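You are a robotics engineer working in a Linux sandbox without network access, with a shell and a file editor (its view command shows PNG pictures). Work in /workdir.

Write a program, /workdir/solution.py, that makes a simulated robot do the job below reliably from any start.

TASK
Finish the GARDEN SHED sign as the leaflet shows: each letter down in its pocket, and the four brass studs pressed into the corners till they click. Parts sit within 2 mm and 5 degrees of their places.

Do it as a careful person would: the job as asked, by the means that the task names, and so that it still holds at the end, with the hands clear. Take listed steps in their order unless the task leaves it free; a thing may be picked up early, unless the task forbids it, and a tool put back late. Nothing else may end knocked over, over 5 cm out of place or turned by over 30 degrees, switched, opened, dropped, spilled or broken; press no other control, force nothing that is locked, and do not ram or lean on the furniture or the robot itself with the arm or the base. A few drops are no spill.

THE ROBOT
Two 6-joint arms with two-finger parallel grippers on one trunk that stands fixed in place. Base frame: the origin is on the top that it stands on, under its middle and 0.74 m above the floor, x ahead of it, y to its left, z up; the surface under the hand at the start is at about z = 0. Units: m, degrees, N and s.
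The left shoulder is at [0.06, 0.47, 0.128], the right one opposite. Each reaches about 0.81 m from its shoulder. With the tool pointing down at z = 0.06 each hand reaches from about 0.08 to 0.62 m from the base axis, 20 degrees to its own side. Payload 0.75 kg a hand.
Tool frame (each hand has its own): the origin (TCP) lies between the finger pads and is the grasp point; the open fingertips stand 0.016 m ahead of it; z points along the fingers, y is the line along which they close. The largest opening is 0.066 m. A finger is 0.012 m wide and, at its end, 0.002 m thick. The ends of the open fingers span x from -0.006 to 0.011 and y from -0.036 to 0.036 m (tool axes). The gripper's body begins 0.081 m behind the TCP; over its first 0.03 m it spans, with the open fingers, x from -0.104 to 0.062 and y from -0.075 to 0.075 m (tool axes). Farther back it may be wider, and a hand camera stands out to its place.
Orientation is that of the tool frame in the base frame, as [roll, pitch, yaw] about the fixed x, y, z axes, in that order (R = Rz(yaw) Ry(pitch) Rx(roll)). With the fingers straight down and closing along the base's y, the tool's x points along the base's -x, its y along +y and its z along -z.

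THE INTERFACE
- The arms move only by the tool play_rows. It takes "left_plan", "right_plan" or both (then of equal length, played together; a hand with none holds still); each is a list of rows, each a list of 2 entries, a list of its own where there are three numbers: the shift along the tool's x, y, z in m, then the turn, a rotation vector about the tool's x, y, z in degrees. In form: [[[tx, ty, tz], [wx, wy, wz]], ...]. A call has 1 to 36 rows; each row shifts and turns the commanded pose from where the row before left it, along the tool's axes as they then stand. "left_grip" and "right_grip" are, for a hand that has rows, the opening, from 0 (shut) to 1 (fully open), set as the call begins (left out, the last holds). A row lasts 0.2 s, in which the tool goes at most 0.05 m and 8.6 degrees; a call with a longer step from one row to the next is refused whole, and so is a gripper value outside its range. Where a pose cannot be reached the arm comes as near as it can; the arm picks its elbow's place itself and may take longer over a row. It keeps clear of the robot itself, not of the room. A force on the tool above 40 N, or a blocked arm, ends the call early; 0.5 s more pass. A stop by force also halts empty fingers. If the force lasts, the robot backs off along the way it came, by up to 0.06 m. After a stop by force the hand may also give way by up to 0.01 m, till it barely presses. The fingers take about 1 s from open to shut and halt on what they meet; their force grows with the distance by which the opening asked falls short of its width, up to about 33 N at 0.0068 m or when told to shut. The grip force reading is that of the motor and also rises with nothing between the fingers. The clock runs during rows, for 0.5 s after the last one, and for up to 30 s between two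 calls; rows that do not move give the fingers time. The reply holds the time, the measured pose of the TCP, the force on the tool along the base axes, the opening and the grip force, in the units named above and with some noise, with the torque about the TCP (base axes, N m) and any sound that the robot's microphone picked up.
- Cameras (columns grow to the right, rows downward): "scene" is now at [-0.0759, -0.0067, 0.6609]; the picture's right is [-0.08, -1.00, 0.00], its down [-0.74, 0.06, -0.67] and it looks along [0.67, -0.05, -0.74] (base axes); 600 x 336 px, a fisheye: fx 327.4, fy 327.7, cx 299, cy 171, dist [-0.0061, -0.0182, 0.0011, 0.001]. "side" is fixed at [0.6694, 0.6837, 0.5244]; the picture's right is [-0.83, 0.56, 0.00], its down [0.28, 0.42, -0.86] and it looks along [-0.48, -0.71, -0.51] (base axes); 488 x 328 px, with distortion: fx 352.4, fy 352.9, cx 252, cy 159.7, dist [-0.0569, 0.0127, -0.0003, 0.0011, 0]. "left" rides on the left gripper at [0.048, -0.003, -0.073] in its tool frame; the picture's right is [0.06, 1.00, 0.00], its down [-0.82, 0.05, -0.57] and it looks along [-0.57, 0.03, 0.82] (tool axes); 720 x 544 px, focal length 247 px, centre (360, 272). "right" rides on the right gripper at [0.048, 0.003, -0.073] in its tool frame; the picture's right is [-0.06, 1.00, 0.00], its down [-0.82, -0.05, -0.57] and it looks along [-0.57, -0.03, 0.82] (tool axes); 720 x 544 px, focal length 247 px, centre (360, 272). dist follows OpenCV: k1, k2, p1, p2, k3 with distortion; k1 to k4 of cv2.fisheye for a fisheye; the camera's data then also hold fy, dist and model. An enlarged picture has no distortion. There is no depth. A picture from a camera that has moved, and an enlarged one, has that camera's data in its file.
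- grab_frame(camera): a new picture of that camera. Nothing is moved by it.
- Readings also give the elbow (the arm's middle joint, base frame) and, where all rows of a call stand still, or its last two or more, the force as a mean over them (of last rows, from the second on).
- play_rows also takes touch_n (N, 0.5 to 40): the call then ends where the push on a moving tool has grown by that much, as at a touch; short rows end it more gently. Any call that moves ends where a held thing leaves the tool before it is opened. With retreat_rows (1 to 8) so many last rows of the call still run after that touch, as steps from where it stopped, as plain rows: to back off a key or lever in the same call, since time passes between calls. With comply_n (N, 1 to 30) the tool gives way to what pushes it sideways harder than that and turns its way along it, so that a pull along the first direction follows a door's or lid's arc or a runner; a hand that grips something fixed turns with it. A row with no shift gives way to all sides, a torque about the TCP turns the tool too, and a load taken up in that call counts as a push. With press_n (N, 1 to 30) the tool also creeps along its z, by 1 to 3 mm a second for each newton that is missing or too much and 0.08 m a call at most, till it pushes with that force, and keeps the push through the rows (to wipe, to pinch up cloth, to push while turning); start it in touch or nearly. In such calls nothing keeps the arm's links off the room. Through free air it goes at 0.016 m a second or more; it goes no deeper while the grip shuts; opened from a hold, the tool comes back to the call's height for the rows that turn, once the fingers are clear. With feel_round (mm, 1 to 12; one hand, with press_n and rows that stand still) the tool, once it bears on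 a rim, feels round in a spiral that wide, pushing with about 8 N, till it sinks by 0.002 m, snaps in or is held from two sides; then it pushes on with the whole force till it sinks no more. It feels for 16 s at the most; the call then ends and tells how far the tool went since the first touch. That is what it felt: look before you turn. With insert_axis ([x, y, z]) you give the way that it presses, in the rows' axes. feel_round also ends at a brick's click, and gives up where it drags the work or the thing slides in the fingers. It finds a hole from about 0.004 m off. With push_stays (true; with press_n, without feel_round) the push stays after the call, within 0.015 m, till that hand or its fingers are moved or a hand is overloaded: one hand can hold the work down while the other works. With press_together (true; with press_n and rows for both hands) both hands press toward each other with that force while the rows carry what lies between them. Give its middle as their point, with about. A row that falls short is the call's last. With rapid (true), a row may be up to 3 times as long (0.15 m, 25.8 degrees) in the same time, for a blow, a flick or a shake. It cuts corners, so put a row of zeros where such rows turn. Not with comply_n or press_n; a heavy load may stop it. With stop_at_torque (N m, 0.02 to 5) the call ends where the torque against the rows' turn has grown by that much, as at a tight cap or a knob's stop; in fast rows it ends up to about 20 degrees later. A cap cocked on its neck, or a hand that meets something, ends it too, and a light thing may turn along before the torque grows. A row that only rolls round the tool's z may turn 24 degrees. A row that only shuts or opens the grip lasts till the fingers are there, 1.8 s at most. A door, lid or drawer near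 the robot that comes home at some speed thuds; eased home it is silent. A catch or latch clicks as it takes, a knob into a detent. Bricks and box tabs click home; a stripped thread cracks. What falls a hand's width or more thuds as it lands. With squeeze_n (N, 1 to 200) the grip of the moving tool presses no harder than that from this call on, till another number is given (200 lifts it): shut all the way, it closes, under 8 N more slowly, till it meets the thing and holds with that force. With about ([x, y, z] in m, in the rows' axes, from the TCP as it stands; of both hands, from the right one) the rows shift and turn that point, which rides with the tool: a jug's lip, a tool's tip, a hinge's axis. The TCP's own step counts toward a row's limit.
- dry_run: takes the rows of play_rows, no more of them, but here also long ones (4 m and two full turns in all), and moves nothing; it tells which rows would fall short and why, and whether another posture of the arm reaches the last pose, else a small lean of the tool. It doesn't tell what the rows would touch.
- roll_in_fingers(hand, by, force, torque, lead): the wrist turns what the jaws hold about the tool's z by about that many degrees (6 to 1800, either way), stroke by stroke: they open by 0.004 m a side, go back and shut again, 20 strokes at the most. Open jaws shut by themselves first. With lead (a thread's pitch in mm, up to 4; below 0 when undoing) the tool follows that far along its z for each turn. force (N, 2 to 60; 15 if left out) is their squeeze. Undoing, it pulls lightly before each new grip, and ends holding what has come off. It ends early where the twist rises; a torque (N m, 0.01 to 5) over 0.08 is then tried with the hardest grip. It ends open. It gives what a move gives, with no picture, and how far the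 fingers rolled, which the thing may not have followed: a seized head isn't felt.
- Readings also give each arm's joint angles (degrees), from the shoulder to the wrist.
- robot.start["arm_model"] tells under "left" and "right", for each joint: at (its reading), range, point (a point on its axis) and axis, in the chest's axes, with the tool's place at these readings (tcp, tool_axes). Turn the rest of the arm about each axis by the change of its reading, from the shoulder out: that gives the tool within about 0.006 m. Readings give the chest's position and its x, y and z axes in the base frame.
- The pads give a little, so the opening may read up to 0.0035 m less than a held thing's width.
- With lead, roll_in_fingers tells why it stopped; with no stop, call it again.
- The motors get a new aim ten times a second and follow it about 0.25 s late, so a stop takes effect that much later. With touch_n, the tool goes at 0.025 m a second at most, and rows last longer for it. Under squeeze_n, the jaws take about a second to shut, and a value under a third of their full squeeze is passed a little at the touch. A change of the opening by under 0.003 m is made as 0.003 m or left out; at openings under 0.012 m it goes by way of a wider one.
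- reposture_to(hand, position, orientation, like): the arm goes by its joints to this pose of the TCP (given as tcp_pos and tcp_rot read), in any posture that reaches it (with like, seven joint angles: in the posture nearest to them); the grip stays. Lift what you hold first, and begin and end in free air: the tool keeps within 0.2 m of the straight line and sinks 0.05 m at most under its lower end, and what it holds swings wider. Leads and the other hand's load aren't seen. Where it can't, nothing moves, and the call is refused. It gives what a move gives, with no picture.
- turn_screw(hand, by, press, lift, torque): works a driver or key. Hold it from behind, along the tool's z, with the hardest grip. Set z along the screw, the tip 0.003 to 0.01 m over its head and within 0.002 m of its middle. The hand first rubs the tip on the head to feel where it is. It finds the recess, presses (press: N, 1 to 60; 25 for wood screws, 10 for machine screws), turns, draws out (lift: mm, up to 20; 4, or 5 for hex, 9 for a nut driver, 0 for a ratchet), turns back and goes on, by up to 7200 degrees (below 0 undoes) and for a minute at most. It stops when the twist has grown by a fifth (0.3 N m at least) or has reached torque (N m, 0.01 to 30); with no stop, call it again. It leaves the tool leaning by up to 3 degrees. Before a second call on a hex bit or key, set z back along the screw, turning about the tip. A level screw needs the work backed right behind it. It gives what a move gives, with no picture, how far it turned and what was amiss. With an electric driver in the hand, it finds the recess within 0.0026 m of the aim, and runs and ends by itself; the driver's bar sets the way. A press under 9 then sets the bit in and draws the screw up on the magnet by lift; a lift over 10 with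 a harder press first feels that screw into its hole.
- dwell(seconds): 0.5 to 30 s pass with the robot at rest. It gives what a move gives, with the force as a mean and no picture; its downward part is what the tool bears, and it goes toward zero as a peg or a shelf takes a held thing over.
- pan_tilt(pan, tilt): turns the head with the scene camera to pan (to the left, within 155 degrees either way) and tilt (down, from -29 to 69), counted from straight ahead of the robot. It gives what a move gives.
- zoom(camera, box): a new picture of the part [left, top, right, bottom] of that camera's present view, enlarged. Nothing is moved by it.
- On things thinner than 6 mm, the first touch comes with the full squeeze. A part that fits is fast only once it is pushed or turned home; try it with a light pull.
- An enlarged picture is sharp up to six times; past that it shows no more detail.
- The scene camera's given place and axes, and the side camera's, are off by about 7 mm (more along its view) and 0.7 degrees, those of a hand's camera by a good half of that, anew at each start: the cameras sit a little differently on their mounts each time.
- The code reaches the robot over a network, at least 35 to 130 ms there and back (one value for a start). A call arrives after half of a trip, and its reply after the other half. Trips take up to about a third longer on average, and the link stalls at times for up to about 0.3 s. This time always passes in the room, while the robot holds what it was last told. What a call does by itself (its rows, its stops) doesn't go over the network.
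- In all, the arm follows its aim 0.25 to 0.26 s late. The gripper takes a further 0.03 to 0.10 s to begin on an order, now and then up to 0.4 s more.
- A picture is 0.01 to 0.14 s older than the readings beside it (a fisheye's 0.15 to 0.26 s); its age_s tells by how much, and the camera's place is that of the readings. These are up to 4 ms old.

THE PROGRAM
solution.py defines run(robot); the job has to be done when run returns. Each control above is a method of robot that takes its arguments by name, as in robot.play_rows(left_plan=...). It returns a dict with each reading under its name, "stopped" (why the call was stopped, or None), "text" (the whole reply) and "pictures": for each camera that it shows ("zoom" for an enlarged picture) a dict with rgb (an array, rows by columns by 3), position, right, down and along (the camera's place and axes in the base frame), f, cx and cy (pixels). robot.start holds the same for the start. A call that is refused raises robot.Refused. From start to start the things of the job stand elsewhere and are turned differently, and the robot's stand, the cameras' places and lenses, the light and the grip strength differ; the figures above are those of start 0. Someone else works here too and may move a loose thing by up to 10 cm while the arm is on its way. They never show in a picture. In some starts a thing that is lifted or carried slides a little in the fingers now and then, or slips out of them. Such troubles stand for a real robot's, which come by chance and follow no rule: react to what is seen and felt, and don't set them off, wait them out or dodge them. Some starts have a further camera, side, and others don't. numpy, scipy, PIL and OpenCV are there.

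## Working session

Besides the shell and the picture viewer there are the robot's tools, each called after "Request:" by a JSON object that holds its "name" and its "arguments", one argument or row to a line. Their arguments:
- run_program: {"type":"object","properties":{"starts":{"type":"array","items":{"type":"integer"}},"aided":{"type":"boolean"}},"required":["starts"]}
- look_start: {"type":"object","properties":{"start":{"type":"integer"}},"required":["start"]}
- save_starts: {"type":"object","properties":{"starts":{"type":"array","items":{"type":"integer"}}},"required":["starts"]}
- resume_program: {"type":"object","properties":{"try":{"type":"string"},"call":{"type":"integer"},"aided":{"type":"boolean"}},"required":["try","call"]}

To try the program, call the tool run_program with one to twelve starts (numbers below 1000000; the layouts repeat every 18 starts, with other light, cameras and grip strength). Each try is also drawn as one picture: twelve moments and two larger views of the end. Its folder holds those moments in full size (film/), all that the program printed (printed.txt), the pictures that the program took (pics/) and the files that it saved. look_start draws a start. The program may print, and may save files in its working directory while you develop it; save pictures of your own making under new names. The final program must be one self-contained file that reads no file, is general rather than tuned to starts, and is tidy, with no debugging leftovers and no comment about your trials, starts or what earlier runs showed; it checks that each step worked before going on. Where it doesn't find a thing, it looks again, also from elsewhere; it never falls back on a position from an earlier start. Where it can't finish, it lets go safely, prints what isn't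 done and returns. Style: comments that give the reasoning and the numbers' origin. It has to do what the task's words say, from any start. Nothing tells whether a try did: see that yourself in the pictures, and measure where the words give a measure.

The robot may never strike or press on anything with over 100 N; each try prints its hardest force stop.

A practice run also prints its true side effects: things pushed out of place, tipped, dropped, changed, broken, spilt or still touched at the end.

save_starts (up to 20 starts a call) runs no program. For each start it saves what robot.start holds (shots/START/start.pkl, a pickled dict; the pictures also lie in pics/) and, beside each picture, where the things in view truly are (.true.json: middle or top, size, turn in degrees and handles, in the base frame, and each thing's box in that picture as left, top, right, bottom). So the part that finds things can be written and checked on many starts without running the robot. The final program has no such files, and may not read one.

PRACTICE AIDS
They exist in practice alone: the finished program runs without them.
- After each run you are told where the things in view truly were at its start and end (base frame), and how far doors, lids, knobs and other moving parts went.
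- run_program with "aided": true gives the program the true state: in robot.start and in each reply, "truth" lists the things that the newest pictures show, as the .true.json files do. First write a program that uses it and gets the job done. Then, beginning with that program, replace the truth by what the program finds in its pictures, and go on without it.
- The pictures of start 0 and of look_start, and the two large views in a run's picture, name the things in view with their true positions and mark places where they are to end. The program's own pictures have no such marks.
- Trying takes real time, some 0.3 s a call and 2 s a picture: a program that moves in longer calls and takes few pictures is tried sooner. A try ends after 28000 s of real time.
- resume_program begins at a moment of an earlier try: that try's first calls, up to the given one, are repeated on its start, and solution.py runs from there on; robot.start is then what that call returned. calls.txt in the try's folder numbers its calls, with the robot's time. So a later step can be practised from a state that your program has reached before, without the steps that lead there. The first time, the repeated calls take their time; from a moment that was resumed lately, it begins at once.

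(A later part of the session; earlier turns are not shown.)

```bash
cd /workdir && cat tools/x3.py tools/x4.py tools/dbg.py tools/t.py
```

```text
def run(robot):
    try: trial(robot)
    finally: dump()
def trial(robot):
    A,TH,PL=setup(robot,['right']);a=A['right'];P=[(PLAQUE,np.eye(4))]
    name={36:'G',37:'H',38:'D',39:'S'}[START]
    t=[t for t in TH if f'cut {name.lower()} ' in t['name'] and t['centre'][1]<0][0]
    L=[(SHAPES[name],np.eye(4))];T=shift(*np.array(t['centre'])*1000)@turn(Z,t['yaw'])
    pocket=[p for n,p in POCKETS if n==name][-1]@shift(z=9)
    best=None
    for yaw in ((0,180) if name in 'DS' else (90,270)):
      for tl in (0,-10,10,-20,20):
        G=shift(z=-1)@turn(Z,yaw)@DOWN@turn(Y,tl)@shift(-TIP_X,0,-TIP_Z)
        q=np.array([a.joints_for(T@G),a.joints_for(PL@pocket@G)])
        m=min(np.minimum(q-LOWEST,HIGHEST-q).min(),10)-abs(tl)*.2
        if best is None or m>best[0]: best=(m,G,46 if name in 'DS' else 34,tl)
    m,G,w,tl=best;print('grasp',m,w,tl)
    a.move(shift(z=80)@T@G,opening=w+14)
    a.move(shift(z=30)@T@G,speed=100)
    v=a.look(T[:3,3],45);f=Fit([v],L,T,[5,5,2,1,1,5],2.5,a.fingers(),start=slide(v,L,T,10,a.fingers())[0]);keep('pre',v,T=f.pose,name=name,B=(a.tool,a.opening))
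    print('letter',gap(T,f.pose),f.score);T=f.pose
    a.move(shift(z=12)@T@G,speed=60);print('err',gap(shift(z=12)@T@G,a.tool))
    a.move(T@G,speed=40);print('err',gap(T@G,a.tool),brief(a))
    a.grip(0);print('shut',gap(T@G,a.tool),brief(a))
    held=inv(a.tool)@T
    a.move(shift(z=50)@a.tool,speed=100);print('lifted',brief(a))
    def see(tag,plq=True):
        nonlocal held,PL
        v=a.look(carry(a.tool@held,[0,0,0]),42);B=a.fingers()
        f=Fit([v],L,a.tool@held,[3,3,3,4,4,4],2,B);new=inv(a.tool)@f.pose
        s=f'{tag}: held {gap(held,new)} sc {f.score:.2f}';held=new
        keep(tag,v,T=f.pose,name=name,B=(a.tool,a.opening))
        if plq:
            v2=a.look();g=Fit([v2,v],P,PL,[2,2,2,.5,.5,.5],2,B+[(SHAPES[name],f.pose)]);PL=g.pose
            s+=f' pl {g.score:.2f} rel {gap(np.eye(4),inv(PL@pocket)@f.pose)}'
        print(s)
        return gap(np.eye(4),inv(PL@pocket)@f.pose)
    see('lift',False)
    goal=lambda x,y,z: PL@pocket@shift(x,y,z)@inv(held)
    rel=lambda: gap(np.eye(4),inv(PL@pocket)@a.tool@held)
    a.move(goal(0,0,45));a.move(goal(0,0,20),speed=80);see('hover')
    for k,(ox,oy) in enumerate(((0,0),(0,0),(1.2,0),(0,-1.2),(-1.5,1.5))):
        if k: a.move(goal(0,0,22),speed=60)
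        a.move(goal(ox,oy,9),speed=40);print(' at9',rel())
        a.move(goal(ox,oy,3),speed=25);print(' at3',rel())
        a.move(goal(ox,oy,-7),speed=15,free=False);print(' down',rel(),brief(a));e=see(f'down{k}')
        if e[2]>-2:
            if k%2==0:
                s=np.arange(1,33)/32;pts=[goal(2.0*u*np.cos(u*8*np.pi),2.0*u*np.sin(u*8*np.pi),-5) for u in s]
                a.follow(a.joints_for(np.array(pts+[goal(0,0,-7)])),free=False);print(' spiral',rel(),brief(a))
            else:
                ax=(-np.array([0,0,1.])@a.tool[:3,:3]).tolist()
                a.send([a.command]*2,press_n=8,feel_round=3,insert_axis=ax);print(' feel',rel(),brief(a));a.command=a.joints+a.leads.mean(0)
            see(f'search{k}')
    a.grip(w+8);see('open');a.move(shift(z=60)@a.tool,speed=60)
    v=a.look();keep('end',v)
def run(robot):
    try: trial(robot)
    except Trouble as e: print(e)
    finally: dump()
def trial(robot):
    A,TH,PL=setup(robot,['right']);a=A['right'];P=[(PLAQUE,np.eye(4))]
    L=[(SHAPES['stud'],np.eye(4))];held=None
    def axis(T): return f'{T[:3,3]} tilt {tilt_of(T):.1f} az {heading(T[:3,2]):.0f}'
    def pick(T,G,w=30):
        nonlocal held
        a.move(shift(z=90)@T@G,opening=w)
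        a.move(T@G@shift(z=-30),speed=100)
        v=a.look(T[:3,3],25);f=Fit([v],L,T,[5,5,1.5,1,1,10],1,a.fingers(),start=slide(v,L,T,8,a.fingers(),.7)[0]);keep('pre',v,T=f.pose,name='stud',B=(a.tool,a.opening))
        print('stud',gap(T,f.pose)[:3],round(f.score,2));T=shift(*f.pose[:3,3]-T[:3,3])@T
        a.move(T@G@shift(z=-10),speed=60)
        a.move(T@G,speed=30);print('err',gap(T@G,a.tool))
        a.grip(0);print('shut',gap(T@G,a.tool)[:3],brief(a))
        held=inv(a.tool)@T;see('shut')
        a.move(shift(z=15)@a.tool,speed=30,free=False);print('pulled',brief(a))
        a.move(shift(z=40)@a.tool,speed=100);see('lift')
    def see(tag,hole=None):
        nonlocal held,PL
        v=a.look(carry(a.tool@held,[0,0,0]),25);B=a.fingers();T=a.tool@held
        f=Fit([v],L,T,[2,2,2,5,5,5],1,B);new=inv(a.tool)@f.pose
        s=f'{tag}: held {gap(held,new)} sc {f.score:.2f}';held=new
        keep(tag,v,T=f.pose,name='stud',B=(a.tool,a.opening))
        if hole is not None:
            v2=a.look();g=Fit([v2,v],P,PL,[2,2,2,.5,.5,.5],2,B+[(SHAPES['stud'],f.pose)]);PL=g.pose
            s+=f' pl {g.score:.2f} peg {carry(inv(PL@hole)@f.pose,[0,0,-10.5])} tilt {tilt_of(f.pose):.1f}'
        print(s)
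    def grasp(T,yaw,tl,depth=2):
        c=T[:3,3]
        return inv(T)@shift(*c)@turn(Z,yaw)@DOWN@turn(Y,tl)@shift(-TIP_X,0,-TIP_Z+depth)
    def insert(hole):
        R=a.tool@held;R=aligned(R[:3,2],[0,0,1])@frame(R[:3,:3],(0,0,0))
        goal=lambda z: shift(*carry(PL@hole,[0,0,10.5+z]))@aligned((R@inv(held0)@held)[:3,2],[0,0,1])@R@inv(held0)
        held0=held
        rel=lambda: carry(inv(PL@hole)@a.tool@held,[0,0,-10.5])
        a.move(goal(45));a.move(goal(18),speed=80);see('hover',hole)
        a.move(goal(8),speed=40);a.move(goal(3),speed=25);print(' at3',rel())
        for z in (-3,-6,-9,-13,-18):
            a.move(goal(z),speed=15,free=False);print(' down',z,rel(),brief(a))
            if 'click' in a.reply['text']: break
        see('down',hole)
        a.grip(28);see('open',hole);T=a.tool@held
        a.move(shift(z=40)@a.tool,speed=60);v=a.look(T[:3,3],25);keep('end',v,T=T,name='stud',B=(a.tool,a.opening))
        return T
    hole=min(HOLES,key=lambda h:abs(length(carry(PL@h,[0,0,0])-a.shoulder)-480))
    if START in(37,38):
        t=[t for t in TH if 'stud' in t['name'] and t['centre'][1]<0 and t['centre'][2]>.015][0]
        T=shift(*np.array(t['centre'])*1000+[0,0,1.2])
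        pick(T,grasp(T,0,0 if START==37 else -22));T=insert(hole)
        if START==37:
            a.grip(0,rows=2);c=T[:3,3]
            at=lambda z: shift(*c+[0,0,8+z])@DOWN@shift(-TIP_X,0,-TIP_Z)
            a.move(at(12),speed=60)
            for z in (4,-2,-5,-8,-11):
                a.move(at(z),speed=15,free=z>0);print(' press',z,gap(at(0),a.tool)[:3],brief(a))
            a.move(at(40));a.grip(30);v=a.look(T[:3,3],25);keep('end',v,T=T,name='stud',B=(a.tool,a.opening))
    else:
        t=[t for t in TH if 'stud' in t['name'] and t['centre'][1]<0 and t['tilt']>170][0]
        T=shift(*np.array(t['centre'])*1000+[0,0,-1.2])@turn(Y,180)
        az=heading(T[:3,3]-a.shoulder)
        pick(T,grasp(T,az+180,-35,2))
        spot=np.array([190,-190,0.]);az=heading(spot-a.shoulder)+180
        def put(tl):
            R=turn(Z,az)@DOWN@turn(Y,tl);S=R@held;low=carry(frame(S[:3,:3],(0,0,0)),SHAPES['stud'].corners)[:,2].min()
            at=lambda z: shift(*spot-S[:3,3]+[0,0,z-low])@R
            a.move(at(60));a.move(at(10),speed=80);a.move(at(4),speed=30);print(' put',gap(at(0),a.tool)[:3]);a.move(at(-1),speed=20,free=False);print(' put',gap(at(0),a.tool)[:3],axis(a.tool@held),brief(a))
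            see('put');T=a.tool@held;a.grip(28);v=a.look(T[:3,3],25);keep('rel',v,T=T,name='stud',B=(a.tool,a.opening))
            a.move(a.tool@shift(z=-40),speed=60);r=robot.grab_frame(camera='right');keep('end',a.look(T[:3,3],25),T=T,name='stud',B=(a.tool,a.opening))
            t=min([t for t in things(r) if 'stud' in t['name']],key=lambda t:length(np.array(t['centre'])*1000-spot));print('  truly',t['centre'],t['tilt'],t['yaw'],brief(a))
            return shift(*T[:2,3],9.5)@turn(Z,heading(T[:3,2]))@turn(Y,t['tilt'])
        T=put(35)
        pick(T,grasp(T,az,-22,2));T=put(22)
        pick(T,grasp(T,az,-24,2));insert(hole)
import sys,pickle,glob,time
sys.path.insert(0,'/workdir/tools')
from lib import *
np.set_printoptions(precision=2,suppress=True,linewidth=200)
def L(s): return pickle.load(open(glob.glob(f'/workdir/runs/00[67]_start{s}/log.pkl')[0],'rb'))
def TR(s): return pickle.load(open(glob.glob(f'/workdir/runs/00[67]_start{s}/truth.pkl')[0],'rb'))
def campose(p): return frame(Rotation.from_matrix(np.array([p['right'],p['down'],p['along']]).T).as_matrix(),np.array(p['position'])*1000)
def readpose(r,h): return frame(Rotation.from_euler('xyz',r[h+'_tcp_rot'],degrees=True).as_matrix(),np.array(r[h+'_tcp_pos'])*1000)
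def canvas(view,k=1,gamma=0.75):
    im=(255*(view.rgb[:,:,::-1]/255)**gamma).astype(np.uint8)
    return cv2.resize(im,None,fx=k,fy=k,interpolation=cv2.INTER_CUBIC)
def draw(im,view,pieces,pose,blockers=(),k=1,col=None):
    o=Outline(view,pieces,pose,blockers,most=3000)
    if len(o)==0: return im
    _,uv,_=o.drawn(pose);_,t,_=o.measure(pose,1.5)
    for u,w in zip(uv,t):
        u=(u+.5)*k-.5
        cv2.circle(im,(int(u[0]*16),int(u[1]*16)),12,col or (0,int(255*w),int(255*(1-w))),-1,cv2.LINE_AA,4)
    return im
def sheet(ims,n,path='/workdir/v/a.png'):
    ims=list(ims)
    h=max(i.shape[0] for i in ims);w=max(i.shape[1] for i in ims)
    ims=[cv2.copyMakeBorder(i,0,h-i.shape[0],0,w-i.shape[1],0) for i in ims]
    while len(ims)%n: ims.append(ims[0]*0)
    cv2.imwrite(path,np.vstack([np.hstack(ims[i:i+n]) for i in range(0,len(ims),n)]))
def crop(im,view,P,half,size,k=1):
    u=(view.project(P)+.5)*k;h=int(half*view.scale(P)*k)
    return cv2.resize(cv2.getRectSubPix(im,(2*h,2*h),tuple(map(float,u))),(size,size),interpolation=cv2.INTER_AREA)
def label(im,s):
    cv2.putText(im,s,(2,12),0,.42,(0,0,0),3);cv2.putText(im,s,(2,12),0,.42,(255,255,0),1);return im
def mosaic0(pics,f=1000.):
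    lo=np.min([-np.array([p['cx'],p['cy']])/p['f'] for p in pics],0);hi=np.max([(np.array(p['rgb'].shape[1::-1])-[p['cx'],p['cy']])/p['f'] for p in pics],0)
    size=((hi-lo)*f).astype(int);out=np.zeros((size[1],size[0],3),np.uint8);c=-lo*f
    for p in pics:
        k=f/p['f'];o=c-.5-k*(np.array([p['cx'],p['cy']])-.5)
        cv2.warpAffine(p['rgb'],np.array([[k,0,o[0]],[0,k,o[1]]]),tuple(size),out,cv2.INTER_LINEAR,cv2.BORDER_TRANSPARENT)
    return dict(pics[0],rgb=out,f=f,cx=c[0],cy=c[1])
def sview(s):
    lg=L(s);tr=TR(s)
    m=mosaic0([lg[k]['pic'] for k in (1,2,4,3)]);v=View(m,campose(m))
    t=[t for t in tr if 'plaque' in t['name']][0]
    PL=shift(t['centre'][0]*1000,t['centre'][1]*1000,27)@turn(Z,t['yaw']);P=[(PLAQUE,np.eye(4))]
    f=Fit([v],P,PL,[15,15,15,2,2,2],3,start=slide(v,P,PL,25,grain=2)[0])
    v.pose=PL@inv(f.pose)@v.pose
    v.grey=v.grey_at(np.array([[x,y,0.] for x in(100,130) for y in range(-300,301,20)]))
    return v,tr,PL
def hgrey(lg,h):
    e=[e for e in lg if e['cam']==h and e['tag']=='board'][0];v=View(e['pic'],campose(e['pic']));s=1 if h=='left' else -1
    px=v.rgb[::4,::4].reshape(-1,3);px=px[(px.mean(1)>70)&(px.mean(1)<235)];lo=np.log(px)@CONTRAST
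    px=px[(lo[:,1]>-.3)&(lo[:,2]>-.35)];lo=np.log(px)@CONTRAST
    return np.median(px[lo[:,2]<np.percentile(lo[:,2],30)],0)
_G=[]
def scene_of(s):
    import lib
    lg=L(s)
    if not _G: _G.append(Gallery());lib.Gallery=lambda:_G[0]
    sc=Scene(None);v=mosaic([lg[k]['pic'] for k in (2,4,3)],campose(lg[2]['pic']));sc.survey(v);return sc,v
class FakeRobot:
    start=pickle.load(open('/workdir/shots/0/start.pkl','rb'))
def load_scene(s):
    import lib
    lib.Gallery=lambda:None
    d=pickle.load(open(f'/tmp/sc{s}.pkl','rb'));sc=Scene(None);sc.plaque=d['plaque'];sc.boards=[(BOARD,p) for p in d['boards']]
    sc.bystanders=[(block(h[0],h[1],m[2]-h[2],m[2]+h[2]),p) for h,m,p in d['by']]
    sc.parts=[Part(*p) for p in d['parts'] if p[0]!='stud' and p[1][0,3]<620]
    for t in TR(s):
        if 'stud' in t['name']:
            R=turn(Z,t['yaw'])@turn(Y,t['tilt']);c=carry(inv(d['W']),np.array(t['centre'])*1000)
            c=c+1.25*R[:3,2];c[2]=21 if c[2]>15 else underside('stud',R)
            sc.parts.append(Part('stud',shift(*c)@R,True))
    return sc
from dbg import *
ims=[]
for s in range(18,36):
    t0=time.time();sc,v=scene_of(s);dt=time.time()-t0;tr=TR(s)
    t=[t for t in tr if 'plaque' in t['name']][0];PL=shift(t['centre'][0]*1000,t['centre'][1]*1000,27)@turn(Z,t['yaw']);W=PL@inv(sc.plaque)
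    msg=f'{s} {dt:.1f}s plq {gap(PL,sc.plaque)[[0,1,5]]} boards {len(sc.boards)} by {len(sc.bystanders)} '
    used=[];E=[]
    for t in tr:
        c=np.array(t['centre'])*1000
        if 'cut' in t['name'] or 'stud' in t['name']:
            n='stud' if 'stud' in t['name'] else t['name'][4].upper()
            p=min(sc.parts,key=lambda p:length(carry(W,p.point)-c));e=carry(W,p.point)-c
            if length(e)>18: msg+=f' MISSING {n} {c}';continue
            used.append(p)
            if p.name!=n: msg+=f' WRONG {n}->{p.name}'
            elif n!='stud':
                E.append(length(e))
                if abs(tilt_of(p.pose)-t['tilt'])>5 or length(e)>4: msg+=f' {n} tilt {t["tilt"]}->{tilt_of(p.pose):.0f} e{e}'
                if t['tilt']==0 and not p.sure: msg+=f' unsure {n}'
    for p in sc.parts:
        if p not in used: msg+=f' EXTRA {p.name} {p.point}'
    print(msg,f'emax {max(E):.1f}')
    im=canvas(v)
    for so,po in sc.solids()[:-3]: draw(im,v,[(so,np.eye(4))],po)
    ims.append(cv2.resize(im[100:680],None,fx=.6,fy=.6,interpolation=cv2.INTER_AREA))
    pickle.dump(dict(plaque=sc.plaque,boards=[p for _,p in sc.boards],by=[(s_.half,s_.middle,p) for s_,p in sc.bystanders],parts=[(p.name,p.pose,p.sure) for p in sc.parts],W=W),open(f'/tmp/sc{s}.pkl','wb'))
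sheet([ims[i] for i in(0,2,8,13,15,17)],2)
```

View /workdir/start0/pics/000_scene.png

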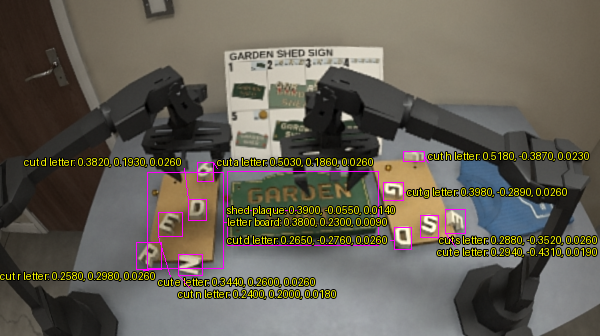

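```bash
cd /workdir && ls /tmp/sc*.pkl | wc -l; cat runs/011_start37/printed.txt | cut -c1-260 | head -50; ls runs/011_start37 runs/011_start37/film; head -20 runs/011_start37/calls.txt | cut -c1-200
```

```text
18
tips True [-4.07  1.49  4.06  0.29 -0.    0.11]
stud [-0.99 -1.35 -1.98] 0.92
err [-0.1  -0.41 -0.02 -0.06 -0.01 -0.07]
shut [ 0.09 -0.71 -0.12] w 16.5 gf 30.3 F [2.5, 0.5, 10.0] 
shut: held [ 0.37 -0.84 -0.9  -0.33  0.39 -0.11] sc 0.96
pulled w 16.5 gf 29.7 F [0.2, -0.7, -4.1] 
lift: held [-0.06  0.    0.18 -0.42 -1.37 -0.06] sc 0.91
hover: held [ 0.36  0.01 -0.6   0.05  0.51 -0.32] sc 0.96 pl 0.81 peg [-1.47  0.25 18.52] tilt 0.5
 at3 [-0.44 -0.33  3.57]
 down -3 [-0.17 -0.03 -2.28] w 16.5 gf 30.1 F [-0.5, 1.0, 1.9] 
 down -6 [-0.1  -0.16 -5.51] w 16.5 gf 30.1 F [1.2, 1.0, 6.2] 
 down -9 [ 0.01  0.16 -5.6 ] w 16.5 gf 29.5 F [2.8, 0.3, 12.2] 
 down -13 [-0.05  0.47 -6.9 ] w 16.5 gf 30.4 F [1.9, -3.2, 18.4] 
 down -18 [-0.01  0.57 -6.96] w 16.5 gf 29.6 F [-2.6, -6.2, 23.4] 
down: held [-0.18 -0.04 -0.83  0.04  0.42 -0.  ] sc 0.97 pl 0.78 peg [ 0.27  0.33 -6.11] tilt 0.8
open: held [ 0.23  0.04  0.01  0.14 -0.54  0.2 ] sc 0.95 pl 0.78 peg [ 0.31  0.23 -6.  ] tilt 0.4
 press 4 [-0.29 -0.01  3.58] w 0.0 gf 23.5 F [0.4, 0.4, 1.8] 
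 press -2 [0.02 0.99 1.  ] w 0.0 gf 23.5 F [-0.7, -1.3, 8.5] 
 press -5 [0.23 1.69 0.42] w 0.0 gf 24.4 F [0.3, -1.0, 15.5] 
 press -8 [-0.08  0.48  0.03] w 0.0 gf 23.9 F [-1.2, -3.2, 19.7] heard: snap
 press -11 [-0.18  0.48  0.04] w 0.0 gf 23.6 F [-1.7, -6.0, 22.9] 
runs/011_start37:
calls.txt
ctl.pkl
film
film.png
log.pkl
pics
printed.txt
solution.py

runs/011_start37/film:
00_0s.png
01_6s.png
02_14s.png
03_21s.png
04_28s.png
05_33s.png
06_43s.png
07_49s.png
08_55s.png
09_61s.png
10_73s.png
11_75s.png
1 2.1 s reposture_to
2 4.2 s reposture_to
3 5.5 s pan_tilt
4 5.7 s grab_frame
5 9.2 s play_rows
6 9.3 s zoom
7 9.6 s grab_frame
8 13.5 s play_rows
9 13.7 s grab_frame
10 20.9 s play_rows
11 21.0 s grab_frame
12 24.8 s play_rows
13 24.9 s grab_frame
14 27.5 s play_rows
15 29.6 s play_rows
16 29.7 s zoom
17 31.4 s play_rows
18 33.0 s play_rows
19 34.1 s play_rows
20 34.2 s zoom
```

```bash
cd /workdir && df -h . | tail -1; du -sh runs; ls runs/011_start37/pics | head -8; cat runs/011_start37/pics/$(ls runs/011_start37/pics | grep json | sed -n 6p) | head -c 700; python - <<'E'
import pickle,glob
for p in sorted(glob.glob('shots/*/start.pkl'))[:40]:
    d=pickle.load(open(p,'rb'))
    print(p.split('/')[1],{k:(v.get('model'),v['rgb'].shape[:2],round(v['f'])) for k,v in d['pictures'].items() if k!='side'}, d['chest position'])
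print(d.keys());print(d['arm_model']['left']['range'],d['arm_model']['right']['range'])
E
```

```text
/dev/vda        252G  2.6G   79G   4% /
1.1G	runs
000_left.json
000_left.png
000_right.json
000_right.png
000_scene.json
000_scene.png
000_side.json
000_side.png
{"position": [0.2454, -0.1993, 0.1963], "right": [-0.788, 0.6152, 0.0231], "down": [0.3764, 0.4517, 0.8088], "along": [0.4872, 0.6461, -0.5876], "f": 603.3, "cx": 351.5, "cy": 344.0, "age_s": 0.029}0 {'scene': ('fisheye', (336, 600), 327), 'right': (None, (544, 720), 247), 'left': (None, (544, 720), 247)} [-0.0002, 0.0002, 0.1279]
1 {'scene': ('fisheye', (336, 600), 327), 'right': (None, (544, 720), 247), 'left': (None, (544, 720), 247)} [-0.0, -0.0002, 0.1278]
10 {'scene': ('fisheye', (336, 600), 327), 'right': (None, (544, 720), 247), 'left': (None, (544, 720), 247)} [-0.0001, -0.0001, 0.1279]
11 {'scene': ('fisheye', (336, 600), 327), 'right': (None, (544, 720), 247), 'left': (None, (544, 720), 247)} [-0.0, -0.0, 0.128]
12 {'scene': ('fisheye', (336, 600), 327), 'right': (None, (544, 720), 247), 'left': (None, (544, 720), 247)} [0.0002, 0.0001, 0.1282]
13 {'scene': ('fisheye', (336, 600), 327), 'right': (None, (544, 720), 247), 'left': (None, (544, 720), 247)} [0.0, 0.0, 0.128]
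14 {'scene': ('fisheye', (336, 600), 327), 'right': (None, (544, 720), 247), 'left': (None, (544, 720), 247)} [0.0, -0.0001, 0.1279]
15 {'scene': ('fisheye', (336, 600), 327), 'right': (None, (544, 720), 247), 'left': (None, (544, 720), 247)} [0.0001, -0.0002, 0.1278]
16 {'scene': ('fisheye', (336, 600), 327), 'right': (None, (544, 720), 247), 'left': (None, (544, 720), 247)} [-0.0, 0.0002, 0.1282]
17 {'scene': ('fisheye', (336, 600), 327), 'right': (None, (544, 720), 247), 'left': (None, (544, 720), 247)} [0.0, 0.0001, 0.1282]
2 {'scene': ('fisheye', (336, 600), 327), 'right': (None, (544, 720), 247), 'left': (None, (544, 720), 247)} [-0.0, -0.0001, 0.1281]
3 {'scene': ('fisheye', (336, 600), 327), 'right': (None, (544, 720), 247), 'left': (None, (544, 720), 247)} [-0.0001, -0.0, 0.1279]
4 {'scene': ('fisheye', (336, 600), 327), 'right': (None, (544, 720), 247), 'left': (None, (544, 720), 247)} [-0.0002, -0.0002, 0.1281]
5 {'scene': ('fisheye', (336, 600), 327), 'right': (None, (544, 720), 247), 'left': (None, (544, 720), 247)} [-0.0, -0.0, 0.128]
6 {'scene': ('fisheye', (336, 600), 327), 'right': (None, (544, 720), 247), 'left': (None, (544, 720), 247)} [0.0001, 0.0001, 0.1277]
7 {'scene': ('fisheye', (336, 600), 327), 'right': (None, (544, 720), 247), 'left': (None, (544, 720), 247)} [-0.0001, -0.0001, 0.128]
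8 {'scene': ('fisheye', (336, 600), 327), 'right': (None, (544, 720), 247), 'left': (None, (544, 720), 247)} [-0.0002, -0.0, 0.128]
9 {'scene': ('fisheye', (336, 600), 327), 'right': (None, (544, 720), 247), 'left': (None, (544, 720), 247)} [0.0, 0.0, 0.128]
dict_keys(['stopped', 'text', 'time_s', 'left_tcp_pos', 'left_tcp_rot', 'left_force', 'left_torque', 'left_opening', 'left_gripper_force', 'left_joint angles', 'left_elbow', 'right_tcp_pos', 'right_tcp_rot', 'right_force', 'right_torque', 'right_opening', 'right_gripper_force', 'right_joint angles', 'right_elbow', 'chest position', 'chest axes', 'head pan, tilt', 'pictures', 'arm_model'])
[[-175.0, 175.0], [-104.0, 70.0], [0.0, 0.0], [2.0, 178.0], [-175.0, 175.0], [-105.0, 126.0], [-175.0, 175.0]] [[-175.0, 175.0], [-104.0, 70.0], [0.0, 0.0], [2.0, 178.0], [-175.0, 175.0], [-105.0, 126.0], [-175.0, 175.0]]
```

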